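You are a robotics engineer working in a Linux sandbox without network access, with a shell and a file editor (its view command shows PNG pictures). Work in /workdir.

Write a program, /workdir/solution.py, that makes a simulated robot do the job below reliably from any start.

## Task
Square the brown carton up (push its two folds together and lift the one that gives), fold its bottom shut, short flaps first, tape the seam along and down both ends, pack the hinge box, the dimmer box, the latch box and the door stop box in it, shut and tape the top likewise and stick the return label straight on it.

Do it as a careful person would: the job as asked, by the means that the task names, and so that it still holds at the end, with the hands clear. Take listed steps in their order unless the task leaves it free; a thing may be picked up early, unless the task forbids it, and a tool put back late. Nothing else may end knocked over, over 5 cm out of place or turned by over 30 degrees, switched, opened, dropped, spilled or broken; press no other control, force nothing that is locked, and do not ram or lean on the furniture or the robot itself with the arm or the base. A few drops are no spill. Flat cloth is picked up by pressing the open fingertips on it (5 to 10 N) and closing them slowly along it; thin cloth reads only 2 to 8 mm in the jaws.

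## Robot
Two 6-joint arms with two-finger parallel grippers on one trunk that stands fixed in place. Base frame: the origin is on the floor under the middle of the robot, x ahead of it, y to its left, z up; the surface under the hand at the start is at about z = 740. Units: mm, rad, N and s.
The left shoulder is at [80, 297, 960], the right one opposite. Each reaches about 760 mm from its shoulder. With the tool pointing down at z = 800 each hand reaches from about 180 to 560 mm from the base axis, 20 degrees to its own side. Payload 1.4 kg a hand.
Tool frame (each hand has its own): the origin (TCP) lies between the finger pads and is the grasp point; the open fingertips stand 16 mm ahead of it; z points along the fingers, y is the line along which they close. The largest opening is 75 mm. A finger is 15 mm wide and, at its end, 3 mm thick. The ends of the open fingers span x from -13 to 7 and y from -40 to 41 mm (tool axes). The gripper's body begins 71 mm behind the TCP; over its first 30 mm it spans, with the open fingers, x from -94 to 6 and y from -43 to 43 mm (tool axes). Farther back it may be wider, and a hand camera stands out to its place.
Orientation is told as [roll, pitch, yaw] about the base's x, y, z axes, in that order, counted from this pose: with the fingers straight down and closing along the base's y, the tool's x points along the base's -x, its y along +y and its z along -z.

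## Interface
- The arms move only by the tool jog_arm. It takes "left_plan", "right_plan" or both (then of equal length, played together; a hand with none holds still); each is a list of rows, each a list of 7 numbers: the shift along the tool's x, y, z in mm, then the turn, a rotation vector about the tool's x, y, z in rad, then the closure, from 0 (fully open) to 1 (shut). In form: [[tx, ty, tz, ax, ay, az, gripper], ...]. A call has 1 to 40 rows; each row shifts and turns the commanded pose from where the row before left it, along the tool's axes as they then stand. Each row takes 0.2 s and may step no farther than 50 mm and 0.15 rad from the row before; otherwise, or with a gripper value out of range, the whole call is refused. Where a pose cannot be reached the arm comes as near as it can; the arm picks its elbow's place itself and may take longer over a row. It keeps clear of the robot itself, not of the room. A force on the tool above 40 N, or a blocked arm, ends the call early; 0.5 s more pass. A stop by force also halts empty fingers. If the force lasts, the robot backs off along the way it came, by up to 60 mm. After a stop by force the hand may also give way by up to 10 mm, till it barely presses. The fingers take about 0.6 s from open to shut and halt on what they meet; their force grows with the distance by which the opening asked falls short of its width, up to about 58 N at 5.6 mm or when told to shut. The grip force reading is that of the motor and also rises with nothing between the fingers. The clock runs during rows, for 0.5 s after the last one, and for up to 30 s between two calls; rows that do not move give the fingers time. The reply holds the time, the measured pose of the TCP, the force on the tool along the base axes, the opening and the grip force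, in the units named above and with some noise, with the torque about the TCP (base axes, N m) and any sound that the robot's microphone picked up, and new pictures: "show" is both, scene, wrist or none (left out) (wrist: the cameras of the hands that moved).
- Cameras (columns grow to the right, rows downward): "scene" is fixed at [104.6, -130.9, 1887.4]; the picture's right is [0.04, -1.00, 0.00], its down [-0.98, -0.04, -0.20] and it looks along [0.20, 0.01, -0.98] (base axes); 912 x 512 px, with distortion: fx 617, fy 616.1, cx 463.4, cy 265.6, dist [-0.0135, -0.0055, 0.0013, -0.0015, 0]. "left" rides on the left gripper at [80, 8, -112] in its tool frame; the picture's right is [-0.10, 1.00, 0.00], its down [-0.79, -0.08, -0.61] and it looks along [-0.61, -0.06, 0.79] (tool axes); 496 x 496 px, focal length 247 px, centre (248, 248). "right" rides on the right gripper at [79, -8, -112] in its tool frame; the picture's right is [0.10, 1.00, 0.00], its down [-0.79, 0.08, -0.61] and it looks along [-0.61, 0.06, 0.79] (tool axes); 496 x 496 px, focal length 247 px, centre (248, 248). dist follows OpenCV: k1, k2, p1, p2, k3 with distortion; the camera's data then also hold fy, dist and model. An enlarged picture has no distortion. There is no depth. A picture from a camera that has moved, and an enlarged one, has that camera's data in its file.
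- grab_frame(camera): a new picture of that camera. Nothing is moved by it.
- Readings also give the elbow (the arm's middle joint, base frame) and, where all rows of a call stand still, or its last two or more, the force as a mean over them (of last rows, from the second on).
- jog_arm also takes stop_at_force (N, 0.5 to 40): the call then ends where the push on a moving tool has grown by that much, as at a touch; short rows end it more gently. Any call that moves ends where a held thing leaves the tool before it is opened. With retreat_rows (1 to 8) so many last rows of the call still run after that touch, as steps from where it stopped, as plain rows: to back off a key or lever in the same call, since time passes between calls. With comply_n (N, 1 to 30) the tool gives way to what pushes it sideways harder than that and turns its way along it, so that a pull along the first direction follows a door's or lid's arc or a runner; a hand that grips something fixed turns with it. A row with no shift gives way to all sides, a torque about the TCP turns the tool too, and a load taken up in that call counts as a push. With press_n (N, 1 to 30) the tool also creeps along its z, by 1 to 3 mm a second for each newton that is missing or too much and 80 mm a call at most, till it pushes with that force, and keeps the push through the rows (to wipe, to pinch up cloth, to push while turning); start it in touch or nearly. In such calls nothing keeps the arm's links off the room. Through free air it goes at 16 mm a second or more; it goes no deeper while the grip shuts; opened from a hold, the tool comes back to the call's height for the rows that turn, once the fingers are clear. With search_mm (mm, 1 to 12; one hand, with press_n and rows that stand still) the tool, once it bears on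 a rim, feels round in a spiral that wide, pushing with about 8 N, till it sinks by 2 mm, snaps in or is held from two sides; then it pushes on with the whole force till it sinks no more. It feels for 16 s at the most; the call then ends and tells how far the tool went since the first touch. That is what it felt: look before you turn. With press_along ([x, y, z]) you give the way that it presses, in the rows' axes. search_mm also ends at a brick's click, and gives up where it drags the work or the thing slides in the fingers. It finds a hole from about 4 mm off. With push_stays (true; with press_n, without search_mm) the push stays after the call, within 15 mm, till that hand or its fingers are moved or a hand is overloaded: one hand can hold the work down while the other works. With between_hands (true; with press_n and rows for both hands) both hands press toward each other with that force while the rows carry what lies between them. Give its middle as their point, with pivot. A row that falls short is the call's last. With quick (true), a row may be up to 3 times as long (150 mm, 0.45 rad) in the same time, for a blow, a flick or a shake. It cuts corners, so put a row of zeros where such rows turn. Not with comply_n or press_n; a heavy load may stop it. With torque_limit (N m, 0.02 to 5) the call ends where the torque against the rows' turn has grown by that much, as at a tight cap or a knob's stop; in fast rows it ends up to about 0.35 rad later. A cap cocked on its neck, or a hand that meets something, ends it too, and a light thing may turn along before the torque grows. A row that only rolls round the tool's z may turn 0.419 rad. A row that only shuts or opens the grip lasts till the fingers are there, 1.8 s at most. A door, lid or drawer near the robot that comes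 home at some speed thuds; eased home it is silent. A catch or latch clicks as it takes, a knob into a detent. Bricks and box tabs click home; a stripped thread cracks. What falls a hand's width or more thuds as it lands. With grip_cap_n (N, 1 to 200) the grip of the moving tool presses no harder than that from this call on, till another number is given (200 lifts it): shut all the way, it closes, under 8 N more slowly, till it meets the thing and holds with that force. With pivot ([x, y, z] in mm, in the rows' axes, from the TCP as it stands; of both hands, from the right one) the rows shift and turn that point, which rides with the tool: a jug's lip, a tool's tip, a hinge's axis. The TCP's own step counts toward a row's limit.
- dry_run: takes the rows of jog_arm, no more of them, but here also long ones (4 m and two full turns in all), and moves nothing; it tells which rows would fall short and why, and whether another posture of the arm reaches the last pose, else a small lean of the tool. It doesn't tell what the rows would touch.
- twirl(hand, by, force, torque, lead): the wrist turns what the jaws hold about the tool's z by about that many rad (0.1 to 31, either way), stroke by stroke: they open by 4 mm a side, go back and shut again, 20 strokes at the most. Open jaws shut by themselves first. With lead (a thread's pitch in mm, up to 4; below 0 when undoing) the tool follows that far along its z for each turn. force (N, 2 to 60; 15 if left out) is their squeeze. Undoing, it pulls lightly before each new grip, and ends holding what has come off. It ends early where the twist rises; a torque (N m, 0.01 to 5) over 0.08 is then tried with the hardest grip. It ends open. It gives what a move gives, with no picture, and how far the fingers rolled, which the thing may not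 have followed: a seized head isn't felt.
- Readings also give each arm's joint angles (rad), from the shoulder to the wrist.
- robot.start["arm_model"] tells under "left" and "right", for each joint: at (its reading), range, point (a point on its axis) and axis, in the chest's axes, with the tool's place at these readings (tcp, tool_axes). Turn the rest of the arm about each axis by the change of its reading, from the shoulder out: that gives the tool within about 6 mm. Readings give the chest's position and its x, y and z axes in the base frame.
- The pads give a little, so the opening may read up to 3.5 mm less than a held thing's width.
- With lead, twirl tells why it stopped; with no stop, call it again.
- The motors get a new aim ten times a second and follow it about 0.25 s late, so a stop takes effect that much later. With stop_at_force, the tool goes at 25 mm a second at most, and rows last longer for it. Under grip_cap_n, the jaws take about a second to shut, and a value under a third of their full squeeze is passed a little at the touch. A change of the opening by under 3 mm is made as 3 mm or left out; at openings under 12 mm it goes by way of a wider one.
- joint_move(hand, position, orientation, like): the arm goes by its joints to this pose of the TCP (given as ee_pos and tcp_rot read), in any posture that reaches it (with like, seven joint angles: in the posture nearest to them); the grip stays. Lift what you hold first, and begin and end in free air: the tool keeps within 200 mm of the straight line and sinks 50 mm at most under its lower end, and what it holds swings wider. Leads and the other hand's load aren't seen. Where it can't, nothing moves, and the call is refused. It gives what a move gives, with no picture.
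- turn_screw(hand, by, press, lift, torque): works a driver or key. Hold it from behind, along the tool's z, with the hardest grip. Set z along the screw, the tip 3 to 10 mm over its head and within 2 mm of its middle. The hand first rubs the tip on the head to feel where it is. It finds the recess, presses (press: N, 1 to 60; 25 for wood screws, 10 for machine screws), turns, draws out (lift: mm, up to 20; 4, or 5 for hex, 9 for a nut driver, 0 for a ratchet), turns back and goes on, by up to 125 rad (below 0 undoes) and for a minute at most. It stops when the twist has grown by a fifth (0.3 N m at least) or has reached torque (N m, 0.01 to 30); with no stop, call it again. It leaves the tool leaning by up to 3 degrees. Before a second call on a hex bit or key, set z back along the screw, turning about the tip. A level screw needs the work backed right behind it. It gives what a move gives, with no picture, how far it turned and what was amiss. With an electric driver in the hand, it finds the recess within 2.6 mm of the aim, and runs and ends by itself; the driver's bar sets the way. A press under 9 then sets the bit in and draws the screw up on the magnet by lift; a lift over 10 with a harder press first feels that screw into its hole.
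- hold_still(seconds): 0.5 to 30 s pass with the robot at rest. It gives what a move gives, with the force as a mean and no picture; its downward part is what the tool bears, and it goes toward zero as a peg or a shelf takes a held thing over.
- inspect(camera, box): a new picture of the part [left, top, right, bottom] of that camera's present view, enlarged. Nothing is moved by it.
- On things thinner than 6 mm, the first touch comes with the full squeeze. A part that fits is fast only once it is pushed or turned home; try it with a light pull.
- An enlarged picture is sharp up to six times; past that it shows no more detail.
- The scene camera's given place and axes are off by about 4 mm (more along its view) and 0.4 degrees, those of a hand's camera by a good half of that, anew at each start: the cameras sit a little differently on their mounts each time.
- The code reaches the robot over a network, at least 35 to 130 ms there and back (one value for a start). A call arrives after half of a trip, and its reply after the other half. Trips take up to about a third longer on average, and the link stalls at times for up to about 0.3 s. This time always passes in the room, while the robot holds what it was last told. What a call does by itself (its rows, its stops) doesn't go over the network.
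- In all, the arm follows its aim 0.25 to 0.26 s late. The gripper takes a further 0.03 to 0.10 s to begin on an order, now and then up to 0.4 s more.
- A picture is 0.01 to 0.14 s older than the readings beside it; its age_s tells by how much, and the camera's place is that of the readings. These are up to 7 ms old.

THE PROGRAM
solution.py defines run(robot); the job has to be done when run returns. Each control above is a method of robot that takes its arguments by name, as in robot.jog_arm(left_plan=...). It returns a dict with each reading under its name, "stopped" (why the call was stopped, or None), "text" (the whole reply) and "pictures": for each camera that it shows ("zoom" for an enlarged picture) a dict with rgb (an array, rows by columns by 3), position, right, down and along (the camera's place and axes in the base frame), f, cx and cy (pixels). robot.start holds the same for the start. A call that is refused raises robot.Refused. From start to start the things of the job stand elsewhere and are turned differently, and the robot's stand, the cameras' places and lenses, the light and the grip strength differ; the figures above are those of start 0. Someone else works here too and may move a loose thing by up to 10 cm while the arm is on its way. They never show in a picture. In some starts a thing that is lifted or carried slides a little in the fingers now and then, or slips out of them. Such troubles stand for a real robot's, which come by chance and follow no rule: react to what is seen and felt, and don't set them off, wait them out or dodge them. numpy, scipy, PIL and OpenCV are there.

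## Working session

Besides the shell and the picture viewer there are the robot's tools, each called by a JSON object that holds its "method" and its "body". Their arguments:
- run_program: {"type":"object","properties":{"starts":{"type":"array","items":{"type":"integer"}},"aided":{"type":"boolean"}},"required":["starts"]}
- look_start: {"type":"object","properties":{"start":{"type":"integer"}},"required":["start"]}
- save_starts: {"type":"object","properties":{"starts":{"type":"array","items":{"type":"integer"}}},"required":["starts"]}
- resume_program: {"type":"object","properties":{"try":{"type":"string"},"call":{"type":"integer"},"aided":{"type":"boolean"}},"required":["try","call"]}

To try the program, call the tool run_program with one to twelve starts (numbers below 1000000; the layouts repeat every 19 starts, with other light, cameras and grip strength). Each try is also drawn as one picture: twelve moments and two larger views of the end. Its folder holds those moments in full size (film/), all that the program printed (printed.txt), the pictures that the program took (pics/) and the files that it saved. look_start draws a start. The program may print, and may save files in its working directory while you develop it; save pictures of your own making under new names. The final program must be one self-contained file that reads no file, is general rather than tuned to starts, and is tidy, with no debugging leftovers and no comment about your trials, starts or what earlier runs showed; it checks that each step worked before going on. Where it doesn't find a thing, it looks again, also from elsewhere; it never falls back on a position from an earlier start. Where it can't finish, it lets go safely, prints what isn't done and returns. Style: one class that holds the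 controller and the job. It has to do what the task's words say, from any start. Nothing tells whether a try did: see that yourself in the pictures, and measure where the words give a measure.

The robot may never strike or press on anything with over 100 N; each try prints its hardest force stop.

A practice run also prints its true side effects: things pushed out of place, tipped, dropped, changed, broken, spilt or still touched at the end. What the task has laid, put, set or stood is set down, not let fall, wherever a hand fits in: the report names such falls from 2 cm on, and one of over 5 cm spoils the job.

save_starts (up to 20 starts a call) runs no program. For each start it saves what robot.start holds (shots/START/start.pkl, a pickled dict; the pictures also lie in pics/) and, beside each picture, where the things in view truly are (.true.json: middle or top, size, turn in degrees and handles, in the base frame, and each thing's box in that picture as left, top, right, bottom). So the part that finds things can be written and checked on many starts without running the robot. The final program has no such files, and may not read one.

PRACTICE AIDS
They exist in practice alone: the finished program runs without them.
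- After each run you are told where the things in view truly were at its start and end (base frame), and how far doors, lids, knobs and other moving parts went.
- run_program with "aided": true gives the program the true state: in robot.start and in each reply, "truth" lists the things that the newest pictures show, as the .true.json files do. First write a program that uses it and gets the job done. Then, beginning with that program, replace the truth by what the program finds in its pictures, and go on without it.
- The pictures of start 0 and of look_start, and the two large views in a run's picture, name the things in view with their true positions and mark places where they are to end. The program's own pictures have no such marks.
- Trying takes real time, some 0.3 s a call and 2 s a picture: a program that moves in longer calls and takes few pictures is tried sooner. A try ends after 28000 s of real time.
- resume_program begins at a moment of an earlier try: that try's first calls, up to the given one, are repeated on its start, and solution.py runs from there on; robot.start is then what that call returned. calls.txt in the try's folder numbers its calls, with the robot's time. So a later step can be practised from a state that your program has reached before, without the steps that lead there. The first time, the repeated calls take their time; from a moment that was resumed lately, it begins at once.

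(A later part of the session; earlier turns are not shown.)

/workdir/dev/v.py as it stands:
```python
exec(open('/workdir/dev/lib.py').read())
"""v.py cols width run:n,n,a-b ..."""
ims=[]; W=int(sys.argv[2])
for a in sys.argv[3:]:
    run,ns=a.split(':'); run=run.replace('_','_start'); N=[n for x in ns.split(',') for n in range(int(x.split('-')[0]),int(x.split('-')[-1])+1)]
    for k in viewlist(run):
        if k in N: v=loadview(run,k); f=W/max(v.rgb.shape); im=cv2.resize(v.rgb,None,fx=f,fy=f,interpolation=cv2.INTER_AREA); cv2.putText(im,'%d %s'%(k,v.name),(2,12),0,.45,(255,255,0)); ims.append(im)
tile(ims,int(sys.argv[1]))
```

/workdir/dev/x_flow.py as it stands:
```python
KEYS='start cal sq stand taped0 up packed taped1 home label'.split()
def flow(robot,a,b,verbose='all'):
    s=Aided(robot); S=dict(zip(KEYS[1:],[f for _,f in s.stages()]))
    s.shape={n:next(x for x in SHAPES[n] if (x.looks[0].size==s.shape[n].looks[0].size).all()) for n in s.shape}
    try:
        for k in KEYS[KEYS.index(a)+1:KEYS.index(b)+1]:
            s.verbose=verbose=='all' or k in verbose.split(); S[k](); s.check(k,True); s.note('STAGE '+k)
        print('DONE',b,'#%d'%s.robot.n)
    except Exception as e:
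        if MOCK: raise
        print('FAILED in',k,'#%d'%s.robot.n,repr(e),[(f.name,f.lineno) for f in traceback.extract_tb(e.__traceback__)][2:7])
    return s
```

```bash
cd /workdir && for r in 083_start15 083_start16 083_start2 083_start8 085_start2 087_start19 087_start25 087_start26 087_start28 088_start28 088_start34; do grep -n "held thing left" runs/$r/log.txt | cut -c1-260 | sed "s/^/$r /"; done; head -c 1500 runs/088_start34/log.txt; ls runs/088_start34 | head -40 | tr '\n' ' '
```

```text
083_start15 230:#230 jog_arm {'right_plan': 7} | time: 319.7 left_ee_pos: [416.8, 32.7, 963.5] left_tcp_rot: [0.016, -0.841, -0.585] left_force: [0.2, 0.1, 3.0] left_ft_torque: [-0.05, -0.06, 0.01] left_grip_width: 46.5 left_grasp_force: 0.7 left_joint angles: [0.667, 0.1
083_start15 246:#246 jog_arm {'right_plan': 7} | time: 335.5 left_ee_pos: [414.1, 32.0, 961.4] left_tcp_rot: [0.012, -0.85, -0.588] left_force: [0.1, 1.5, 1.9] left_ft_torque: [-0.09, -0.11, 0.06] left_grip_width: 46.5 left_grasp_force: 0.3 left_joint angles: [0.67, 0.115
083_start16 616:#616 jog_arm {'right_plan': 7} | time: 802.7 left_ee_pos: [387.2, 34.2, 876.7] left_tcp_rot: [0.007, -0.827, -0.565] left_force: [-1.4, 2.2, 1.8] left_ft_torque: [0.05, -0.07, 0.03] left_grip_width: 46.4 left_grasp_force: 0.8 left_joint angles: [0.719, 0.1
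083_start2 206:#206 jog_arm {'left_plan': 10, 'right_plan': 10} | time: 305.1 left_ee_pos: [396.3, 180.0, 993.0] left_tcp_rot: [0.951, -0.494, -0.978] left_force: [0.5, -1.4, 2.5] left_ft_torque: [-0.02, -0.04, 0.0] left_grip_width: 29.9 left_grasp_force: 0.7 left_joint 
083_start8 380:#380 jog_arm {'left_plan': 24} | time: 514.1 left_ee_pos: [412.9, 389.5, 864.5] left_tcp_rot: [-0.017, -0.583, 0.961] left_force: [-3.9, 1.7, -1.6] left_ft_torque: [-0.01, -0.06, -0.09] left_grip_width: 28.5 left_grasp_force: 0.0 left_joint angles: [-0.145
085_start2 204:#204 jog_arm {'left_plan': 8, 'right_plan': 8} | time: 305.9 left_ee_pos: [392.6, 172.7, 987.2] left_tcp_rot: [0.925, -0.485, -0.984] left_force: [-1.0, -0.1, 0.5] left_ft_torque: [0.01, -0.03, 0.04] left_grip_width: 29.9 left_grasp_force: 0.1 left_joint a
087_start19 724:#724 jog_arm {'right_plan': 7} | time: 927.6 left_ee_pos: [386.3, 27.8, 881.1] left_tcp_rot: [0.016, -0.85, -0.576] left_force: [-0.2, 0.9, 1.3] left_mean force: [-0.92, 2.7, 19.97] left_ft_torque: [0.01, -0.07, 0.04] left_grip_width: 46.4 left_grasp_force
087_start25 126:#126 jog_arm {'right_plan': 7} | time: 201.1 left_ee_pos: [326.0, 260.9, 1011.7] left_tcp_rot: [-0.012, -0.681, -1.262] left_force: [-0.3, 0.2, 0.7] left_ft_torque: [0.04, -0.01, 0.01] left_grip_width: 75.1 left_grasp_force: 0.0 left_joint angles: [-0.115,
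087_start26 394:#394 jog_arm {'left_plan': 21} | time: 569.5 left_ee_pos: [480.8, 319.0, 972.0] left_tcp_rot: [0.379, -0.806, 0.096] left_force: [3.3, -1.1, -0.1] left_ft_torque: [0.01, -0.03, -0.06] left_grip_width: 27.8 left_grasp_force: 0.0 left_joint angles: [0.143, 0
087_start26 517:#517 jog_arm {'left_plan': 7} | time: 709.6 left_ee_pos: [521.0, 323.5, 830.3] left_tcp_rot: [0.03, -0.639, -0.099] left_force: [-3.4, -0.7, 1.6] left_ft_torque: [0.02, 0.12, 0.06] left_grip_width: 13.3 left_grasp_force: 0.1 left_joint angles: [-0.063, 0.4
087_start28 178:#178 jog_arm {'left_plan': 9, 'right_plan': 9} | time: 269.7 left_ee_pos: [499.2, 140.2, 997.6] left_tcp_rot: [-0.069, -0.741, -1.209] left_force: [-0.4, 1.2, 0.5] left_mean force: [-1.63, 0.5, -0.93] left_ft_torque: [-0.04, -0.02, 0.0] left_grip_width: 29
088_start28 234:#234 jog_arm {'right_plan': 30} | time: 349.6 left_ee_pos: [394.5, 38.2, 973.1] left_tcp_rot: [0.059, -0.913, -0.665] left_force: [1.2, 0.0, 2.2] left_ft_torque: [-0.01, -0.09, 0.03] left_grip_width: 45.8 left_grasp_force: 0.5 left_joint angles: [0.695, -0
088_start34 230:#230 jog_arm {'right_plan': 31} | time: 338.9 left_ee_pos: [416.2, 34.4, 963.7] left_tcp_rot: [0.009, -0.85, -0.581] left_force: [0.2, 0.1, 2.1] left_ft_torque: [-0.08, -0.08, 0.01] left_grip_width: 46.5 left_grasp_force: 1.0 left_joint angles: [0.661, 0.1
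#1 jog_arm {'left_plan': 1, 'right_plan': 1} | time: 1.2 left_ee_pos: [195.3, 522.9, 1006.7] left_tcp_rot: [0.014, 0.005, 0.001] left_force: [0.4, 0.8, -0.3] left_mean force: [0.11, -0.3, 0.06] left_ft_torque: [-0.05, -0.01, -0.02] left_grip_width: 0.0 left_grasp_force: 41.9 left_joint angles: [-0.887, 0.049, 0.0, 1.67, 1.414, 1.583, -0.885] left_elbow: [80.9, 325.1, 1224.0] right_ee_pos: [270.4, -39.9, 984.5] right_tcp_rot: [0.0, -0.003, 0.002] right_force: [-0.5, 0.1, -0.1] right_mean force: [-0.08, -0.27, -0.3] right_ft_torque: [0.01, -0.01, -0.01] right_grip_width: 0.0 right_grasp_force: 41.2 right_joint angles: [0.798, 0.356, 0.0, 1.388, 1.398, 1.574, 0.796] right_elbow: [138.0, -220.0, 1208.0] left joints allow a turn about the tool's z of: [1.047, -3.142] right joints allow a turn about the tool's z of: [1.222, -2.967] chest position: [-0.0, -0.1, 960.0] chest axes: [[1.0, 0.0, 0.0], [0.0, 1.0, 0.0], [0.0, 0.0, 1.0]]
#2 jog_arm {'left_plan': 14, 'right_plan': 14} | time: 4.7 left_ee_pos: [229.4, 431.4, 1030.5] left_tcp_rot: [0.0, -0.433, 0.004] left_force: [0.3, 0.7, 0.7] left_mean force: [1.44, 1.21, 2.08] left_ft_torque: [0.03, 0.02, 0.0] left_grip_width: 0.0 left_grasp_force: 41.8 left_joint angles: [-0.756, -0.372, 0.0, 1.927, 1.262, 1.279, -0.705] left_elbow: [5.0, 248.0, 1205.9] right_ee_pos: [230.4, -429.9, 1029.8] right_tcp_rot: [0.0, -0.435, -0.005] right_force: [0.6, 0.1, 0.8] right_mean force: [1.22, -0.94, 2.41] right_ft_torque: [0.03, 0.05, 0.01] right_gricalls.txt ck_c026.pk ck_c031.pk ck_c058.pk ck_c063.pk ck_c092.pk ck_c119.pk ck_c123.pk ck_c134.pk ck_c140.pk ck_c229.pk ck_c244.pk ck_c269.pk ck_c281.pk ck_c293.pk ck_cal.pk ck_found.pk ck_g105.pk ck_sq.pk ck_stand.pk film film.png k.txt log.txt n023.png n095.png n137.png n193.png n217.png n263.png n275.png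 n287.png notes.txt pics printed.txt solution.py t003.pk t004.pk t006.pk t007.pk 
```

```bash
cd /workdir && cat dev/x_aided.py; cat dev/b.py; ls dev
```

```text
class Aided(Dev):
    flipped=property(lambda s:s.carton.lower.min()>80)
    def look(s,*a):
        v=Dev.look(s,*a); s.seen={**getattr(s,'seen',{}),**{t['name'].replace('brown carton ',''):t for t in v.truth or []}}; return v
    def play(s,*a,**k): s.seen={}; return Dev.play(s,*a,**k)
    def true_carton(s,T):
        c=s.carton; K={'left':0,'right':1,'back':3 if s.flipped else 2,'front':2 if s.flipped else 3}; T=dict(T); up,lo=c.upper.copy(),c.lower.copy(); sq=c.square
        if 'brown carton' in T: T['front wall']=T['brown carton']
        for n,t in T.items():
            w=n.split()
            if n in('left wall','right wall','back wall'): sq=t['now'] if (w[0]!='back')!=s.flipped else 180-t['now']
            if w[-1]=='flap': (up if (w[1]=='bottom')!=s.flipped else lo)[K[w[0]]]=t['now']
        def res(x):
            m=Carton(spot_at(*x),c.height,sq,up,lo); r=[(x[2]-c.spot.yaw())*.01]
            for n,t in T.items():
                w=n.split()
                if w[-1]=='wall': r+=list(m.wall(K[w[0]])[0].p-t['centre'])
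                if w[-1]=='flap': r+=list(m.flap(K[w[0]],1 if (w[1]=='bottom')!=s.flipped else -1)(0,0,42.5)-t['centre'])
            return r
        o=least_squares(res,[*c.spot.p[:2],c.spot.yaw()]); return Carton(spot_at(*o.x),c.height,sq,up,lo),np.abs(o.fun).max()
    def find_carton(s,*a,**k):
        if MOCK: return 0
        s.check('c%03d'%s.robot.n,True)
        try: return Job.find_carton(s,*a,**k)
        finally:
            e=s.carton; o=' carton #%d %s sq%d sc%d'%(s.robot.n,I([*e.spot.p[:2],e.spot.yaw()]),e.square,s.noted[-1])
            if s.seen:
                c,bad=s.true_carton(s.seen); d=c.spot.inv()@e.spot; o+=' err%s %s %s%s'%(I([*d.p[:2],d.yaw(),e.square-c.square]),I(c.upper),I(c.lower),' BAD%d'%bad if bad>5 else '')
                if bad>5 or c.spot.off(e.spot,100)>26: print(o)
            open('notes.txt','a').write('#%d'%s.robot.n+o+'\n')
    def find(s,n):
        if MOCK: return 0
        d=Job.find(s,n)
        if d>8: P(' ',n,'moved',d,'#%d'%s.robot.n)
        return d
    def search(s,n,views,*a):
        if MOCK: return True
        r=Job.search(s,n,views,*a); T={t['name'].replace('brown carton ',''):t for v in views for t in v.truth or []}; sc=s.noted[-1]; t=None
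        if n=='gun' and 'red tape gun' in T: t=gun_frame(T)@Gun.LYING.inv()
        if n in BOXES and n in T: t=Pose(T[n]['centre'],rz(T[n]['yaw']))
        e=r and t and np.r_[(s.spots[n].p-t.p)[:2],wrap(s.spots[n].yaw()-t.yaw(),180)]
        if (not r and len(a)!=2) or (r and t and abs(e).max()>28): print('  search #%d'%s.robot.n,n,r,'sc%d'%sc,I(e) if r and t else '')
        return r
    def taped(s): return Job.taped(s) if not MOCK else (Job.taped(s),s.carton.upper.min()>85)[1]
    def labelled(s):
        s.nlab=getattr(s,'nlab',0)+1; return Job.labelled(s) if not MOCK else s.nlab>1
    def span(s): return Job.span(s) if not MOCK else -10*s.robot.n
    def find_all(s,views): Job.find_all(s,views); s.check('found',True)
    def plan_spots(s): Job.plan_spots(s); s.note('spots',*[I([*p.p[:2],p.yaw()]) for p in (s.fold_spot,s.tape_spot,s.pack_spots[0])])
    def still_holds(s,h): return s.carried[h] if MOCK else Job.still_holds(s,h)
    def find_held(s,h):
        if MOCK: return
        s.check('g%03d'%s.robot.n,True)
        try: Job.find_held(s,h)
        finally:
            if abs(s.noted[1]).max()>9 or s.noted[2]<40: P('  held #%d'%s.robot.n,s.carried[h],*s.noted[1:])
    def find_seam(s):
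        if not MOCK: Job.find_seam(s)
        if s.inject('yaw'): s.put_carton(s.carton.moved(s.carton.spot@Pose((94*sin(-6),0,0),rz(-6))))
    def inject(s,key):
        key=key+('T' if s.carton and s.carton.height==Carton.ON_BOTTOM else 'B')
        if key in INJECT: INJECT.remove(key); print('  INJECT',key,s.robot.n); return True
    def note(s,*a):
        Dev.note(s,*a)
        if a[0]=='near' and a[1]>62 and s.inject('near'): raise Failed('injected')
        if a[0] in ('far','push','roll','turned','keel') and s.inject(' '.join(str(v) for v in a[:2])): raise Failed('injected')
INJECT=[]
#!/usr/bin/env python3
"""b.py exp.py [checkpoint.pk]  -> /workdir/solution.py (dev build)"""
import sys,glob,base64,zlib,ast,pickle
src=''.join(open(f).read() for f in sorted(glob.glob('/workdir/src/[0-8]*.py')))
st=base64.b64encode(zlib.compress(open(sys.argv[2],'rb').read())).decode() if len(sys.argv)>2 else ''
out=src+open('/workdir/dev/harness.py').read()+open('/workdir/dev/x_common.py').read()+open('/workdir/dev/x_aided.py').read()+open('/workdir/dev/x_flow.py').read()+'STATE=%r\n'%st+open(sys.argv[1]).read()
ast.parse(out); open('/workdir/solution.py','w').write(out)
if st: print('resume at call',pickle.load(open(sys.argv[2],'rb'))['ncall'])
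if st and '-n' not in sys.argv:
    import subprocess; sys.stdout.flush(); subprocess.run(['python3','/workdir/dev/mock.py']+sys.argv[2:])
b.py
b.sh
ba.py
ba2.py
ba3.py
banked_079.py
base.py
call.sh
clean.py
e1.py
e10.py
e11.py
e12.py
e13.py
e14.py
e15.py
e16.py
e17.py
e18.py
e2.py
e3.py
e4.py
e5.py
e6.py
e7.py
e8.py
e9.py
ed.py
f.sh
ft.py
harness.py
ke.py
kin.py
lib.py
m2.sh
mock.py
mockall.py
mont.py
near.py
near2.py
notes.sh
plan.py
poise.py
reg2.py
reg_all.py
reg_carton.py
shc.py
tools.py
v.py
x_aided.py
x_common.py
x_flow.py
```

```bash
cd /workdir && cat dev/call.sh dev/notes.sh; cat dev/harness.py | head -70; for a in "088_start28 232 236" "088_start34 228 232" "088_start24 690 693"; do set -- $a; echo == $1; sed -n "$2,$3p" runs/$1/k.txt | cut -c1-330; done
```

```text
#!/bin/bash
# call.sh run mycall -> the number in calls.txt
f=$(ls -d /workdir/runs/$1_*); a=$(tail -1 $f/log.txt | cut -d' ' -f1 | tr -d '#'); b=$(tail -1 $f/calls.txt | cut -d' ' -f1); echo "calls.txt number: $(( $2 + b - a ))"
#!/bin/bash
# notes.sh run from to
awk -v a=$2 -v b=$3 '{n=substr($1,2)+0; if(n>=a&&n<=b) print}' /workdir/runs/$1*/notes.txt | sed -E 's/  +/ /g; s/ P\(0,0,0\)//g'

import contextlib,json,pickle,base64,zlib,time,traceback
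from PIL import Image
np.set_printoptions(precision=1,suppress=True,linewidth=200)
MOCK=False
class Counter:
    def __init__(s,robot,n): s.__dict__.update(r=robot,n=n,start=robot.start,Refused=robot.Refused,truth=robot.start.get('truth'),log=open('log.txt','w'))
    def __getattr__(s,k):
        f=getattr(s.r,k)
        def g(**kw):
            r=f(**kw); s.n+=1
            if r.get('truth'): s.truth=r['truth']
            s.log.write('#%d %s %s | %s\n'%(s.n,k,{a:(len(b) if a.endswith('plan') else b) for a,b in kw.items()},r['text'].replace('\n',' ')[:1500])); s.log.flush()
            if r.get('stopped'): print('  [%d] STOP'%s.n,r['stopped'][:90])
            if 'out of reach' in r['text']: print('  [%d] SHORT'%s.n,r['text'].split('out of reach')[1][:140])
            return r
        return g
def P(*a): print(*[np.round(v,1) if isinstance(v,(float,np.floating)) else v for v in a])
def I(v): return '('+','.join('%d'%round(x) for x in v)+')'
class Dev(Job):
    def __init__(s,robot):
        s.views=0
        if STATE:
            d=pickle.loads(zlib.decompress(base64.b64decode(STATE)))
            s.__dict__.update(dec(d)); s.robot=Counter(robot,s.ncall); s.last=dict(s.last,**{k:v for k,v in robot.start.items() if k.startswith(('left_','right_','time'))})
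            if 'goal' not in s.__dict__: s.goal={h:s.corrected(h,s.sent[h]) for h in HANDS}; s.load={h:None for h in HANDS}
            if 'things' not in s.__dict__: s.things={}; s.carton=None; s.held={h:None for h in HANDS}
            if 'scene' not in s.__dict__: s.scene=s.scene0; s.lens={h:View(h,dict(rgb=np.zeros((496,496,3)),right=(1,0,0),down=(0,1,0),along=(0,0,1),position=(0,0,0),f=247,cx=248,cy=248)) for h in HANDS}
            if 'extra' not in s.__dict__: s.extra={h:np.zeros(3) for h in HANDS}; s.point={h:vec(0,0,16) for h in HANDS}
        else: Job.__init__(s,Counter(robot,0))
    def check(s,name,quiet=False):
        s.ncall=s.robot.n; d={k:v for k,v in s.__dict__.items() if k not in('robot','seen')}
        d['last']={k:v for k,v in s.last.items() if k not in('pictures','truth')}
        pickle.dump(enc(d),open('ck_%s.pk'%name,'wb'))
        if not quiet: print('CK',name,'call',s.robot.n,'t=%.0f'%s.last['time'])
    def look(s,camera,box=None):
        v=Job.look(s,camera,box); v.call=s.robot.n; v.arms={h:(s.at(h),s.width(h)) for h in HANDS}
        pickle.dump(enc({k:x for k,x in v.__dict__.items() if k!='rgb'}),open('v%03d.pk'%s.robot.n,'wb')); cv2.imwrite('v%03d.png'%s.robot.n,v.rgb[...,::-1])
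        pickle.dump(s.robot.truth,open('t%03d.pk'%s.robot.n,'wb')); v.truth=s.robot.truth
        return v
    def snap(s,name,cam='scene',at=None,r=260):
        box=None
        if at is not None:
            v=s.scene if cam=='scene' else s.look(cam); u=v.project(vec(at)); k=r*v.f[0]/norm(vec(at)-v.pose.p); h=vec(k*v.size[0]/v.size[1],k); h=h/max(1,(2*h/v.size).max())
            u=np.clip(u,h,v.size-h); box=[*(u-h),*(u+h)]
        v=s.look(cam,box); Image.fromarray(v.rgb).save(name+'.png'); return v
    def note(s,*a):
        s.noted=a
        with open('notes.txt','a') as f, contextlib.redirect_stdout(f):
            s.rep('#%d '%s.robot.n+' '.join(str(np.round(v,1) if not isinstance(v,str) else v) for v in a),end='')
            if (getattr(s,'verbose',0) or a[0].startswith(('TROUBLE','STAGE','pin','turned','away'))) and a[0] not in('search','carton','held','tint') and s.carton: s.snap('n%03d'%s.robot.n,at=s.carton.pose.p); s.ang()
            else: print()
    def choose(s,hand,make,options,blocks,*a,**k):
        t=time.time(); options=list(options); least=k.pop('least',0); o=Job.choose(s,hand,make,options,blocks,*a,least=-999,**k); kk={x:y for x,y in k.items() if x!='what'}; r=s.rate(hand,make(*o),blocks,*a,**kk)
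        if r<k.get('enough',15)-3 or MOCK: print('#' if r>=least else '!!',hand,k.get('what'),[round(float(v)) if np.isscalar(v) and not isinstance(v,str) else '.' for v in o],'%.0f (%.1fs)'%(r,time.time()-t))
        if r<least and not MOCK: raise Failed('no room for %s'%k.get('what'))
        return o
    def need(s,*a):
        if not a[0]: s.note('TROUBLE '+a[1]); print('  [%d] %s'%(s.robot.n,a[1]) if not MOCK else '!! '+a[1] if 'room' in a[1] or 'free' in a[1] else '#')
        if not MOCK: Job.need(*a)
    def T(s): return {t['name'].replace('brown carton ',''):t for t in s.robot.truth or []}
    def ang(s,tag=''):
        T=s.T(); c=T.get('brown carton',{})
        print('  ',tag,' '.join('%s=%d'%(''.join(w[0] for w in k.replace('back','B').split()),t['now']) for k,t in sorted(T.items()) if 'now' in t and abs(t['now'])>2 and k not in('back wall',) and not(k=='right wall' and 'left wall' in T)),I(c.get('centre',[])),c.get('yaw'))
    def rep(s,tag='',hs=HANDS,end='\n'):
        o='%s'%tag
        for h in hs:
            a,c=s.at(h),s.aim(h); o+=' |%s e%s P%s w%.0f'%(h[0],I(a(s.point[h])-c(s.point[h])),I(c.push[:3]),s.width(h))
        print(o,end=end)
    def play(s,plans,**o):
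== 088_start28
[203, "right", [0.3826503031135639, 0.8027985890230553, 0.7494241041737032, 1.2803653809353066, 0.9847050684689028, 1.0256005730622726], [0.3403625630424152, 0.7858198326090924, 0.7304275175982282, 1.3915664824046114, 1.0524238284027274, 0.993206924391241], [-4.4, -8.9, 1.4], [-0.26, 0.15, 0.07]]
[204, "left", [0.9393579944555567, 0.08253929110768121, 2.0379744463200913, 0.27926640865894137, 2.1824507894041014, -0.29744159383165714], [0.904739552811919, 0.06454845246666208, 2.0321036741478395, 0.2775908654104975, 2.3435575443668095, -0.3170987736288638], [2.4, 4.7, 2.9], [0.19, -0.16, 0.59]]
[204, "right", [0.39882962857046056, 0.8364807102839398, 0.7271401147541052, 1.2650219594023333, 0.981848667245015, 1.0366510575235333], [0.3531833282302637, 0.8041434582127333, 0.7257136203417884, 1.3509114147940484, 1.043566725684451, 1.005808974992384], [-1.2, -8.3, 4.2], [-0.36, 0.05, 0.0]]
[205, "left", [0.9387691515339337, 0.08140352736443279, 2.035898915999198, 0.27191615570942584, 2.1868934783165117, -0.29844278557125126], [0.9038895411475975, 0.06412012650299281, 2.0318622675371762, 0.2776645932700066, 2.342967258357032, -0.3179527665304876], [1.1, 5.5, 3.9], [0.27, -0.11, 0.54]]
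[205, "right", [0.4109428128394171, 0.8673322312026921, 0.7208993476586674, 1.260489965120261, 0.9909154186403871, 1.0422113265815411], [0.36739074288257356, 0.8308948037198487, 0.715342918264944, 1.3166495036815868, 1.0429789446436915, 1.016134784775908], [-0.6, -7.7, 4.1], [-0.4, -0.02, 0.02]]
== 088_start34
[199, "right", [0.320690603905027, 0.8374758900018706, 0.6059665473994458, 1.2361467197757483, 1.2265431454062825, 0.9712249082270669], [0.2847399881532736, 0.794970738624355, 0.6385335316604751, 1.275745678270782, 1.286573787521019, 0.9431093181795946], [-1.9, -7.6, 1.6], [-0.13, 0.18, 0.14]]
[200, "left", [0.8867924896169808, 0.20707691614137358, 1.9082588947649262, 0.31248216602106593, 2.1288411063104906, -0.29497876127297146], [0.8500912115671746, 0.18179347818751224, 1.901308905388441, 0.3197911547284287, 2.2927258218985864, -0.3055813020966295], [1.5, 4.4, 3.9], [0.21, -0.26, 0.47]]
[200, "right", [0.3366576425231544, 0.8759942572384172, 0.584063560458975, 1.2385198492639402, 1.2261139338014884, 0.9804355968117636], [0.29973231062063077, 0.848882558419826, 0.5624578916916831, 1.2867905946936844, 1.2921278223593626, 0.9550427184573165], [-4.4, -7.7, 3.1], [-0.28, 0.0, 0.1]]
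[201, "left", [0.8851430253470468, 0.20558924216748498, 1.9068277493083436, 0.3092347245236742, 2.138007230852141, -0.2965690859608315], [0.8523421646380828, 0.1819882766968809, 1.9018541813944903, 0.31972117762239805, 2.2961487447288484, -0.30389006309494937], [0.2, 6.7, 3.0], [0.32, -0.07, 0.67]]
[201, "right", [0.34690807721371186, 0.9021830193132927, 0.5919683506882872, 1.2500908903424577, 1.2354159612971665, 0.9829498513237943], [0.3149850628816262, 0.8642035461100342, 0.5811583842342734, 1.2441687133819768, 1.2869673354560087, 0.9643406589390646], [8.4, -1.8, 7.1], [-0.3, 0.13, 0.01]]
== 088_start24
[677, "right", [0.41931305998938134, 1.098733241562607, 0.9589212937754484, 1.1278789257324169, 1.2580418844477985, 0.9253340577912019], [0.4227377820307704, 1.0181541881538947, 0.9232704295112811, 1.1348956745370233, 1.1029495416693111, 0.9431447129712116], [-3.8, -0.6, 13.3], [-0.05, -0.09, -0.04]]
[678, "left", [0.6429029584980921, 0.15512133162220332, 2.3721716387976732, -0.01624419114195974, 1.516949552296926, 0.08008884866315849], [0.6317728066585251, 0.11602981606783191, 2.3424582362088637, -0.05432111343991908, 1.574752757530885, 0.060576710266083245], [-2.3, 2.9, 11.6], [0.35, -0.11, 0.14]]
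[678, "right", [0.41924905415142494, 1.098793132501139, 0.9590517443115992, 1.1287443783637152, 1.2582926428836836, 0.9251446017046966], [0.4227377820307704, 1.0181541881538947, 0.9232704295112811, 1.1348956745370233, 1.1029495416693111, 0.9431447129712116], [-3.2, -0.1, 13.1], [0.11, -0.14, -0.01]]
[679, "left", [0.6589352181025457, 0.21810661334157144, 2.4240727326185905, 0.1501046180662322, 1.6185284712022572, 0.04821762640966987], [0.6511974656272632, 0.13019558201602255, 2.3492104058910552, -0.05065460181598169, 1.6158525726919575, 0.04628450779265335], [-3.3, 3.5, 20.3], [-0.17, 0.03, -0.13]]
```

```bash
cd /workdir && for r in 088_start28 088_start34; do grep -E "STOP|While" runs/$r/printed.txt | head -6 | cut -c1-170; grep "held thing left" runs/$r/log.txt | grep -oE "right_ee_pos: [^]]*\]|right_tcp_rot: [^]]*\]|right_grip_width: [0-9.]+|heard:.{0,120}" | tr '\n' ' '; echo; done; grep -E "^#(69[0-3]) " runs/088_start24/log.txt | while read l; do echo "$l" | grep -oE "^#[0-9]+ \w+ \{[^}]*\}|right_ee_pos: [^]]*\]|right_force: [^]]*\]|right_grip_width: [0-9.]+|heard:.{0,120}" | tr '\n' ' '; echo; done; ls runs/088_start24/v69* runs/088_start34/v23* runs/088_start28/v23[0-9].png runs/088_start28/v24[0-9].png
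```

```text
  [234] STOP stopped in row 12 (right hand): the held thing left the tool; the commanded pose is now th
While shutting and taping, the right arm was stopped on its way.
While shutting and taping, the gun is not to be seen.
While taking the tape gun, the gun is not to be seen.
While taking the tape gun, the gun is not to be seen.
While taking the tape gun, the gun is not to be seen.
right_ee_pos: [576.0, -370.4, 1047.2] right_tcp_rot: [1.028, -0.284, -1.248] right_grip_width: 0.0 
  [230] STOP stopped in row 9 (right hand): the held thing left the tool; the commanded pose is now the
While shutting and taping, the right arm was stopped on its way.
While shutting and taping, the left hand was held back.
While shutting and taping, a flap was missed.
While shutting and taping, a flap was missed.
right_ee_pos: [519.8, -359.2, 929.9] right_tcp_rot: [0.665, 0.07, -1.344] right_grip_width: 0.0 
#690 inspect {'camera': 'scene', 'box': [382, 83, 642, 344]} 
#691 grab_frame {'camera': 'left'} 
#692 jog_arm {'right_plan': 28} right_ee_pos: [596.0, -63.8, 981.5] right_force: [-0.3, 1.0, -3.3] right_grip_width: 14.4 
#693 inspect {'camera': 'scene', 'box': [362, 40, 527, 205]} 
runs/088_start24/v690.pk
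runs/088_start24/v690.png
runs/088_start24/v691.pk
runs/088_start24/v691.png
runs/088_start24/v693.pk
runs/088_start24/v693.png
runs/088_start24/v694.pk
runs/088_start24/v694.png
runs/088_start24/v695.pk
runs/088_start24/v695.png
runs/088_start24/v696.pk
runs/088_start24/v696.png
runs/088_start28/v232.png
runs/088_start28/v233.png
runs/088_start28/v239.png
runs/088_start28/v240.png
runs/088_start28/v241.png
runs/088_start28/v242.png
runs/088_start28/v247.png
runs/088_start28/v248.png
runs/088_start28/v249.png
runs/088_start34/v235.pk
runs/088_start34/v235.png
runs/088_start34/v236.pk
runs/088_start34/v236.png
runs/088_start34/v237.pk
runs/088_start34/v237.png
runs/088_start34/v238.pk
runs/088_start34/v238.png
runs/088_start34/v239.pk
runs/088_start34/v239.png
```

```bash
cd /workdir && python3 dev/v.py 4 400 088_24:693-696 088_28:247-249 088_34:239
```

```text
(no output)
```

View /tmp/m.png

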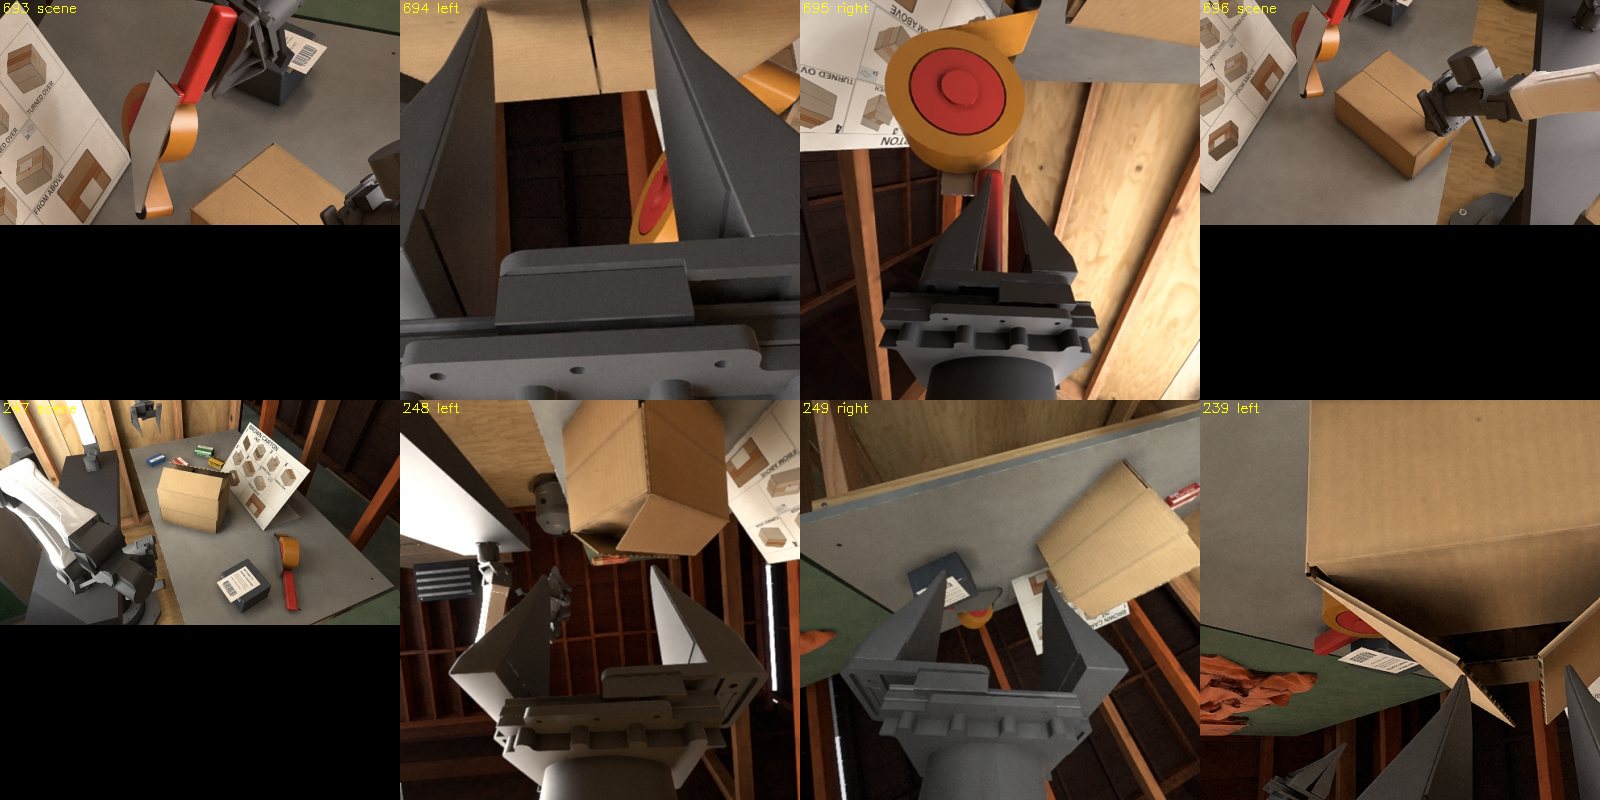

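```bash
cd /workdir && for r in runs/088_start{29,31,32,33,35,36} runs/087_start2[0-3]; do echo $r; grep -E "^#[0-9]+ roll" $r/notes.txt | awk '{ if ($3+0>=114) print }' | sed -E 's/ +/ /g; s/\[ /[/; s/\|.*//' | awk '{gsub(/[\[\]]/,""); printf "%d,%d>%d,%d,%d  ", $3,$4,$5,$6,$7; if ($3>150) print ""}' | cut -c1-300 | head -2; done
```

```text
runs/088_start29
114,66>0,111,66  134,67>2,134,69  140,56>3,141,59  140,40>0,140,41  136,40>0,138,37  132,40>-4,128,37  131,40>-4,126,38  131,40>-3,118,40  131,32>-2,119,35  131,24>0,119,27  131,15>0,119,16  131,8>0,120,7  137,8>3,126,6  151,25>10,167,21  
114,66>2,112,68  134,67>1,133,65  140,56>1,141,59  140,40>-1,140,40  136,40>0,139,40  132,40>-3,130,39  131,40>-2,127,39  131,40>-3,123,40  131,32>-2,123,34  131,24>0,123,25  131,15>0,124,17  131,8>1,124,8  137,8>0,129,1  151,25>6,160,22  
runs/088_start31
114,66>-1,109,66  134,67>0,134,66  140,56>0,140,59  140,40>3,140,46  136,40>3,138,46  132,40>3,136,46  131,40>3,133,46  131,40>3,132,46  131,32>5,133,46  131,24>10,133,45  131,15>16,134,43  131,8>19,135,43  114,66>0,110,65  134,67>1,134,66  140,56>2,142,58  140,40>0,141,41  136,40>0,139,38  132,40>0
114,66>1,108,69  134,67>1,132,70  140,56>1,140,59  140,40>3,140,45  136,40>4,139,45  132,40>3,136,45  131,40>2,134,45  131,40>2,134,45  131,32>4,135,44  131,24>11,135,43  131,15>16,136,42  131,8>22,137,40  114,66>2,109,69  134,67>3,133,72  140,56>3,139,60  140,40>2,141,44  136,40>3,140,45  132,40>3,
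runs/088_start32
114,66>0,109,70  134,67>0,133,67  140,56>0,140,59  140,40>0,140,39  136,40>0,137,38  132,40>-3,127,40  131,40>-3,125,40  131,40>-3,124,41  131,32>0,125,32  131,24>0,125,25  131,15>1,126,16  131,8>1,126,9  137,8>4,130,8  151,25>6,162,20  
114,66>7,101,82  134,67>6,128,78  140,56>3,137,61  140,40>0,139,42  136,40>1,137,42  132,40>-2,128,40  131,40>-4,127,39  131,40>-3,126,39  131,32>0,127,32  131,24>2,127,24  131,15>3,127,17  131,8>2,127,10  137,8>5,132,10  151,25>0,154,20  
runs/088_start33
114,66>-1,111,68  134,67>0,136,61  140,56>0,142,56  140,40>0,142,39  136,40>0,138,37  132,40>-1,132,38  131,40>-2,131,38  131,40>-2,129,39  131,32>0,130,35  131,24>2,130,28  131,15>2,131,20  131,8>2,131,10  137,8>4,134,7  151,25>-3,151,19  
114,66>0,110,68  134,67>1,135,69  140,56>0,139,57  140,40>0,141,40  136,40>0,138,39  132,40>0,133,39  131,40>-1,131,39  131,40>-1,130,39  131,32>0,131,33  131,24>0,131,27  131,15>2,131,17  131,8>1,131,10  137,8>4,135,10  151,25>-3,152,18  
runs/088_start35
114,66>1,107,69  134,67>0,139,61  140,56>-1,143,54  140,40>-1,142,38  136,40>0,139,38  132,40>0,137,37  131,40>0,134,38  131,40>-2,130,38  131,32>0,131,34  131,24>1,131,27  131,15>2,131,19  131,8>2,131,10  137,8>1,136,5  151,25>-6,148,20  
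114,66>0,109,69  134,67>-3,138,61  140,56>0,143,55  140,40>0,141,39  136,40>0,137,38  132,40>-1,135,38  131,40>-2,133,38  131,40>-1,131,39  131,32>0,132,34  131,24>-2,132,17  131,15>-1,132,14  131,8>0,132,9  137,8>5,136,12  151,25>0,149,27  
runs/088_start36
114,66>1,111,67  134,67>3,132,72  140,56>0,139,58  140,40>0,139,41  136,40>0,138,38  132,40>-2,130,38  131,40>-2,128,39  131,40>-2,127,40  131,32>0,127,34  131,24>1,127,26  131,15>1,127,18  131,8>1,128,9  137,8>2,133,7  151,25>0,159,19  
114,66>4,108,72  134,67>3,131,76  140,56>3,139,60  140,40>1,139,41  136,40>0,138,39  132,40>-2,130,40  131,40>-2,128,41  131,40>-2,127,41  131,32>-2,128,26  131,24>-1,128,24  131,15>-2,128,11  131,8>0,128,8  137,8>5,134,11  151,25>9,163,26  
runs/087_start20
114,66>0,110,66  134,67>0,136,63  140,56>1,141,58  140,40>0,141,39  136,40>0,137,38  132,40>-2,130,39  131,40>-2,127,40  131,40>-2,127,40  131,32>0,127,36  131,24>0,128,24  131,15>1,128,17  131,8>2,128,8  137,8>0,133,1  151,25>0,152,22  
114,66>1,112,69  134,67>2,134,68  140,56>3,140,59  140,40>0,139,40  136,40>0,137,39  132,40>-1,132,39  131,40>-3,129,40  131,40>-2,128,39  131,32>0,129,34  131,24>1,129,26  131,15>1,130,16  131,8>2,129,10  137,8>1,134,5  151,25>0,153,22  
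runs/087_start21
114,66>-1,110,68  134,67>-1,139,58  140,56>1,143,57  140,40>0,141,39  136,40>0,138,38  132,40>-2,129,38  131,40>-3,127,39  131,40>-3,125,39  131,32>0,126,36  131,24>1,127,26  131,15>2,127,17  131,8>2,127,11  137,8>2,132,3  151,25>0,153,20  
114,66>2,109,70  134,67>3,133,73  140,56>2,140,60  140,40>0,140,42  136,40>1,138,41  132,40>0,129,41  131,40>0,127,42  131,40>-1,126,42  131,32>0,127,34  131,24>0,128,24  131,15>1,128,16  131,8>1,128,8  137,8>-1,132,2  151,25>-1,152,21  
runs/087_start22
114,66>0,111,66  134,67>0,138,62  140,56>1,143,58  140,40>0,142,39  136,40>0,136,37  132,40>-1,132,38  131,40>-1,130,38  131,40>-2,128,39  131,32>0,129,36  131,24>1,129,29  131,15>2,130,17  131,8>2,130,9  137,8>0,134,3  151,25>-1,154,21  
114,66>1,109,71  134,67>3,132,73  140,56>4,141,61  140,40>0,139,42  136,40>0,137,40  132,40>0,133,39  131,40>-1,130,39  131,40>-1,129,40  131,32>-1,130,34  131,24>0,131,25  131,15>2,131,17  131,8>2,131,10  137,8>-1,136,4  151,25>0,157,23  
runs/087_start23
114,66>0,110,66  134,67>1,134,71  140,56>1,139,57  140,40>2,140,41  136,40>0,138,38  132,40>-1,129,40  131,40>-1,126,41  131,40>-1,125,41  131,32>0,126,36  131,24>0,126,25  131,15>0,126,14  131,8>0,126,8  137,8>-2,132,-1  151,25>0,155,23  
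114,66>7,105,76  134,67>7,134,78  140,56>2,138,59  140,40>0,140,40  136,40>0,137,39  132,40>-2,129,39  131,40>-2,126,40  131,40>-2,125,40  131,32>0,126,33  131,24>0,126,26  131,15>1,126,16  131,8>1,126,10  137,8>-2,132,1  151,25>3,160,23  
```

```bash
cd /workdir && head -30 runs/088_start31/printed.txt | cut -c1-150; grep -E "TROUBLE" runs/088_start31/notes.txt | cut -c1-200 | head -4; grep -E "^#[0-9]+ (held|seam)" runs/088_start31/notes.txt | cut -c1-90 | head -8
```

```text
  [38] the latch box was missed
While making room, the latch box was missed.
  latch box moved 64.3 #46
  gun moved 8.7 #156
  [319] the tape gun was held back
While shutting and taping, the tape gun was held back.
  hinge box moved 13.1 #672
  [822] the tape gun was held back
While shutting and taping, the tape gun was held back.
  [913] the tape gun was held back
While shutting and taping, the tape gun was held back.
  [1005] the tape gun was held back
While shutting and taping, the tape gun was held back.
  [1098] the tape gun was held back
While shutting and taping, the tape gun was held back.
FAILED in taped1 #1122 Failed('shutting and taping did not succeed') [('repeat', 1279)]
#37 TROUBLE the latch box was missed |l e(-1,0,2) P(0,0,0) w0 |r e(0,-1,0) P(0,0,0) w75     (405,134,742) -94.0
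#318 TROUBLE the tape gun was held back |l e(0,2,-4) P(-2,-1,-16) w0 |r e(8,19,35) P(6,-2,-7) w22    Bbf=90 Btf=3 fbf=90 lbf=90 lw=87 rbf=90 (406,-82,876) -31.0
#821 TROUBLE the tape gun was held back |l e(-1,0,-5) P(-1,1,-16) w0 |r e(7,22,33) P(6,-2,-7) w22    Bbf=90 Btf=90 fbf=90 ftf=90 lbf=89 ltf=90 lw=89 rtf=90 (501,72,792) -31.0
#912 TROUBLE the tape gun was held back |l e(-1,0,-4) P(-2,1,-16) w0 |r e(7,23,32) P(6,-3,-7) w22    Bbf=90 Btf=90 fbf=90 ftf=90 lbf=89 ltf=90 lw=89 rtf=90 (501,72,792) -31.0
#59 held [-0.5 -0.3 -8.2 -0.1  2.   0.4] 75.2 |l e(-1,1,-1) P(0,0,0) w44 |r e(0,-1,0) P(0,
#145 held [ 4.3 -1.  -4.1  0.  -5.7  0.7] 62.5 |l e(-1,-1,-2) P(0,0,0) w75 |r e(-3,-1,-3) 
#266 seam -4 2.0 16.0 |l e(-1,6,-4) P(0,0,-18) w46 |r e(-2,2,-3) P(0,0,0) w22
#270 held [-0.9 -0.2  0.1  0.9 -0.7 -0.1] 67.1 |l e(-1,6,-4) P(0,0,-18) w46 |r e(-4,-2,-5)
#327 held [ 1.5 -0.3  3.8  0.3 -0.8  0. ] 60.7 |l e(-2,-1,-4) P(0,0,0) w0 |r e(-2,-2,-2) P
#357 seam 14 2.5 1.0 |l e(-5,0,-2) P(0,0,-18) w46 |r e(-3,2,-3) P(0,0,0) w22
#361 held [-2.2  0.1 -0.2  2.3  4.1  0.1] 74.3 |l e(-5,0,-2) P(0,0,-18) w46 |r e(-4,0,-8) 
#417 held [ 0.1 -0.9  3.7 -0.2  2.9  0.2] 55.9 |l e(-2,-2,-4) P(0,0,0) w0 |r e(-4,-1,-3) P
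```

```bash
cd /workdir && python3 -c "
import cv2,numpy as np
a=[cv2.imread('runs/088_start31/n%d.png'%n) for n in (318,821)]
cv2.imwrite('/tmp/m.png',np.hstack([x[:,100:850] for x in a]))"; grep -E "^#(81[3-9]|82[01]) " runs/088_start31/log.txt | while read l; do echo "$l" | grep -oE "^#[0-9]+|right_ee_pos: [^]]*\]|right_force: [^]]*\]|right_ft_torque: [^]]*\]|left_force: [^]]*\]|right_joint angles: [^]]*\]|heard:.{0,30}" | sed 's/right_//; s/ee_pos//' | tr '\n' ' '; echo; done
```

```text
#813 left_force: [0.3, -1.1, 13.5] : [240.9, 132.9, 997.8] force: [-0.6, -0.5, -1.7] ft_torque: [0.1, 0.2, 0.03] joint angles: [1.431, 0.204, 0.0, 2.311, -0.808, 2.168, -0.77] 
#814 left_force: [-1.8, -1.0, 12.5] : [242.4, 131.2, 998.1] force: [-0.6, 1.2, -4.8] ft_torque: [0.16, 0.18, -0.01] joint angles: [1.426, 0.202, 0.0, 2.323, -0.831, 2.164, -0.773] 
#815 left_force: [-0.7, -0.9, 12.6] : [243.7, 129.9, 998.0] force: [-3.4, 2.2, -1.1] ft_torque: [-0.02, 0.53, -0.19] joint angles: [1.422, 0.199, 0.0, 2.328, -0.834, 2.161, -0.777] heard: rip 
#816 left_force: [2.9, -2.8, 12.8] : [244.8, 128.7, 997.7] force: [-6.9, 4.8, -1.0] ft_torque: [0.17, 0.82, -0.14] joint angles: [1.415, 0.194, 0.0, 2.334, -0.827, 2.149, -0.78] 
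#817 left_force: [0.8, -1.8, 13.2] : [245.0, 128.3, 997.3] force: [-8.4, 4.7, -0.1] ft_torque: [0.32, 0.89, -0.05] joint angles: [1.415, 0.194, 0.0, 2.334, -0.827, 2.149, -0.782] 
#818 left_force: [4.9, -2.2, 13.3] : [244.0, 129.0, 996.4] force: [-7.3, -2.4, 5.3] ft_torque: [-0.19, 0.89, -0.13] joint angles: [1.419, 0.204, 0.0, 2.342, -0.864, 2.15, -0.791] 
#819 left_force: [3.1, -2.2, 13.3] : [244.9, 131.5, 995.1] force: [-9.3, 5.0, 4.1] ft_torque: [-0.29, 0.61, -0.39] joint angles: [1.417, 0.227, 0.0, 2.349, -0.918, 2.143, -0.805] 
#820 left_force: [0.9, -1.8, 12.5] : [244.4, 134.4, 992.5] force: [-9.1, 2.6, 9.6] ft_torque: [-0.59, 0.48, -0.25] joint angles: [1.419, 0.251, 0.0, 2.351, -0.963, 2.138, -0.82] 
#821 left_force: [2.4, -1.4, 13.4] : [243.4, 136.6, 990.4] force: [-8.0, -2.3, 8.2] ft_torque: [-0.48, 0.17, -0.09] joint angles: [1.419, 0.272, 0.0, 2.361, -1.016, 2.128, -0.836] 
```

View /tmp/m.png

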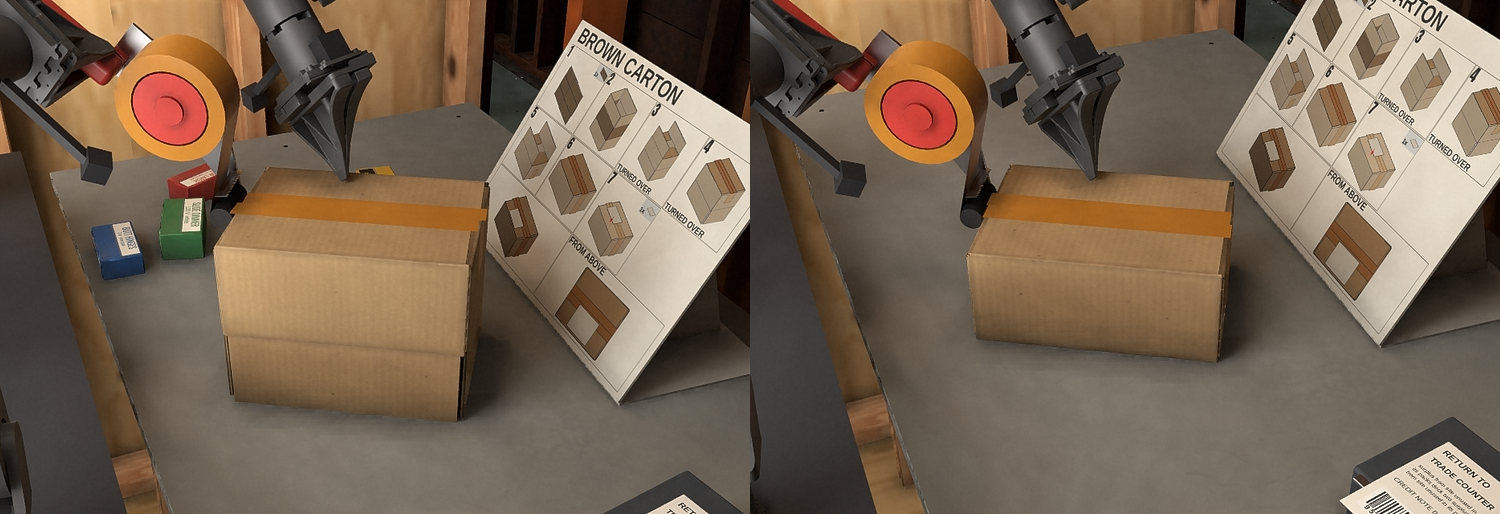

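```bash
cd /workdir && grep -n "def gun_frame" -A8 dev/x_common.py | cut -c1-220; python3 -c "
import pickle
for n in (319,822):
  T=pickle.load(open('runs/088_start31/t%d.pk'%n,'rb'))
  for t in T:
    if 'gun' in t['name'] or t['name'] in('brown carton','brown carton left wall','brown carton back wall') or 'top flap' in t['name'] and n>500: print({k:v for k,v in t.items() if k not in('box',)})
" | cut -c1-260
```

```text
6:def gun_frame(T):
7-    g=T['red tape gun']; return Pose(g['centre'],rz(g['yaw']))@Pose((141,-44,0))
8-def lookat(s,h,cam,at,up=(0,0,1)):
9-    z=unit(vec(at)-vec(cam)); R=axes(z,y=-vec(up)); return Pose(cam,R)@s.mount[h].inv()
10-def gunR(psi,phi):
11-    d=vec(cos(psi),sin(psi),0); z=vec(0,0,1)
12-    u=-z*cos(phi)-d*sin(phi); v=-d*cos(phi)+z*sin(phi)
13-    return np.column_stack([u,v,np.cross(u,v)])
14-def clamp(h,K,pitch,gap=0,f=0,t=30):
{'name': 'brown carton', 'centre': [406.0, -82.0, 876.0], 'size': [240.0, 101.0, 4.0], 'yaw': -31.0, 'tilt': 90, 'foot_top_z': [826.0, 927.0]}
{'name': 'red tape gun', 'centre': [276.0, 96.0, 1055.0], 'size': [307.0, 125.0, 58.0], 'yaw': -30.0, 'tilt': 94, 'foot_top_z': [904.0, 1206.0], 'handles': [[206.0, 138.0, 1105.0]]}
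{'name': 'brown carton back wall', 'centre': [502.0, 63.0, 876.0], 'moves': 'turns', 'axis': [0.0, 0.0, 1.0], 'pivot': [603.0, -1.0, 876.0], 'now': 92.3, 'shut_open': [90.0, 0.0]}
{'name': 'brown carton left wall', 'centre': [350.0, 54.0, 876.0], 'moves': 'turns', 'axis': [0.0, 0.0, 1.0], 'pivot': [398.0, 124.0, 876.0], 'now': 87.7, 'shut_open': [90.0, 0.0]}
{'name': 'brown carton', 'centre': [501.0, 72.0, 792.0], 'size': [240.0, 101.0, 4.0], 'yaw': -31.0, 'tilt': 90, 'foot_top_z': [742.0, 843.0]}
{'name': 'brown carton front top flap', 'centre': [478.0, 35.0, 843.0], 'handles': [[460.0, 5.0, 843.0]], 'moves': 'turns', 'axis': [0.85, -0.52, 0.0], 'pivot': [501.0, 72.0, 843.0], 'now': 90.3, 'shut_open': [90.0, 0.0]}
{'name': 'red tape gun', 'centre': [280.0, 110.0, 969.0], 'size': [307.0, 125.0, 58.0], 'yaw': -30.0, 'tilt': 94, 'foot_top_z': [820.0, 1119.0], 'handles': [[209.0, 151.0, 1018.0]]}
{'name': 'brown carton left top flap', 'centre': [390.0, 39.0, 839.0], 'handles': [[420.0, 21.0, 839.0]], 'moves': 'turns', 'axis': [0.51, 0.86, 0.0], 'pivot': [353.0, 60.0, 839.0], 'now': 90.0, 'shut_open': [90.0, 0.0]}
{'name': 'brown carton back top flap', 'centre': [435.0, -41.0, 843.0], 'handles': [[453.0, -11.0, 843.0]], 'moves': 'turns', 'axis': [-0.85, 0.52, 0.0], 'pivot': [412.0, -78.0, 843.0], 'now': 90.2, 'shut_open': [90.0, 0.0]}
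{'name': 'brown carton left wall', 'centre': [353.0, 60.0, 792.0], 'moves': 'turns', 'axis': [0.0, 0.0, -1.0], 'pivot': [311.0, -14.0, 792.0], 'now': 89.1, 'shut_open': [90.0, 0.0]}
{'name': 'brown carton right top flap', 'centre': [523.0, -45.0, 839.0], 'handles': [[494.0, -27.0, 839.0]], 'moves': 'turns', 'axis': [-0.51, -0.86, 0.0], 'pivot': [561.0, -66.0, 839.0], 'now': 90.0, 'shut_open': [90.0, 0.0]}
{'name': 'brown carton back wall', 'centre': [412.0, -78.0, 792.0], 'moves': 'turns', 'axis': [0.0, 0.0, -1.0], 'pivot': [516.0, -139.0, 792.0], 'now': 90.9, 'shut_open': [90.0, 0.0]}
```

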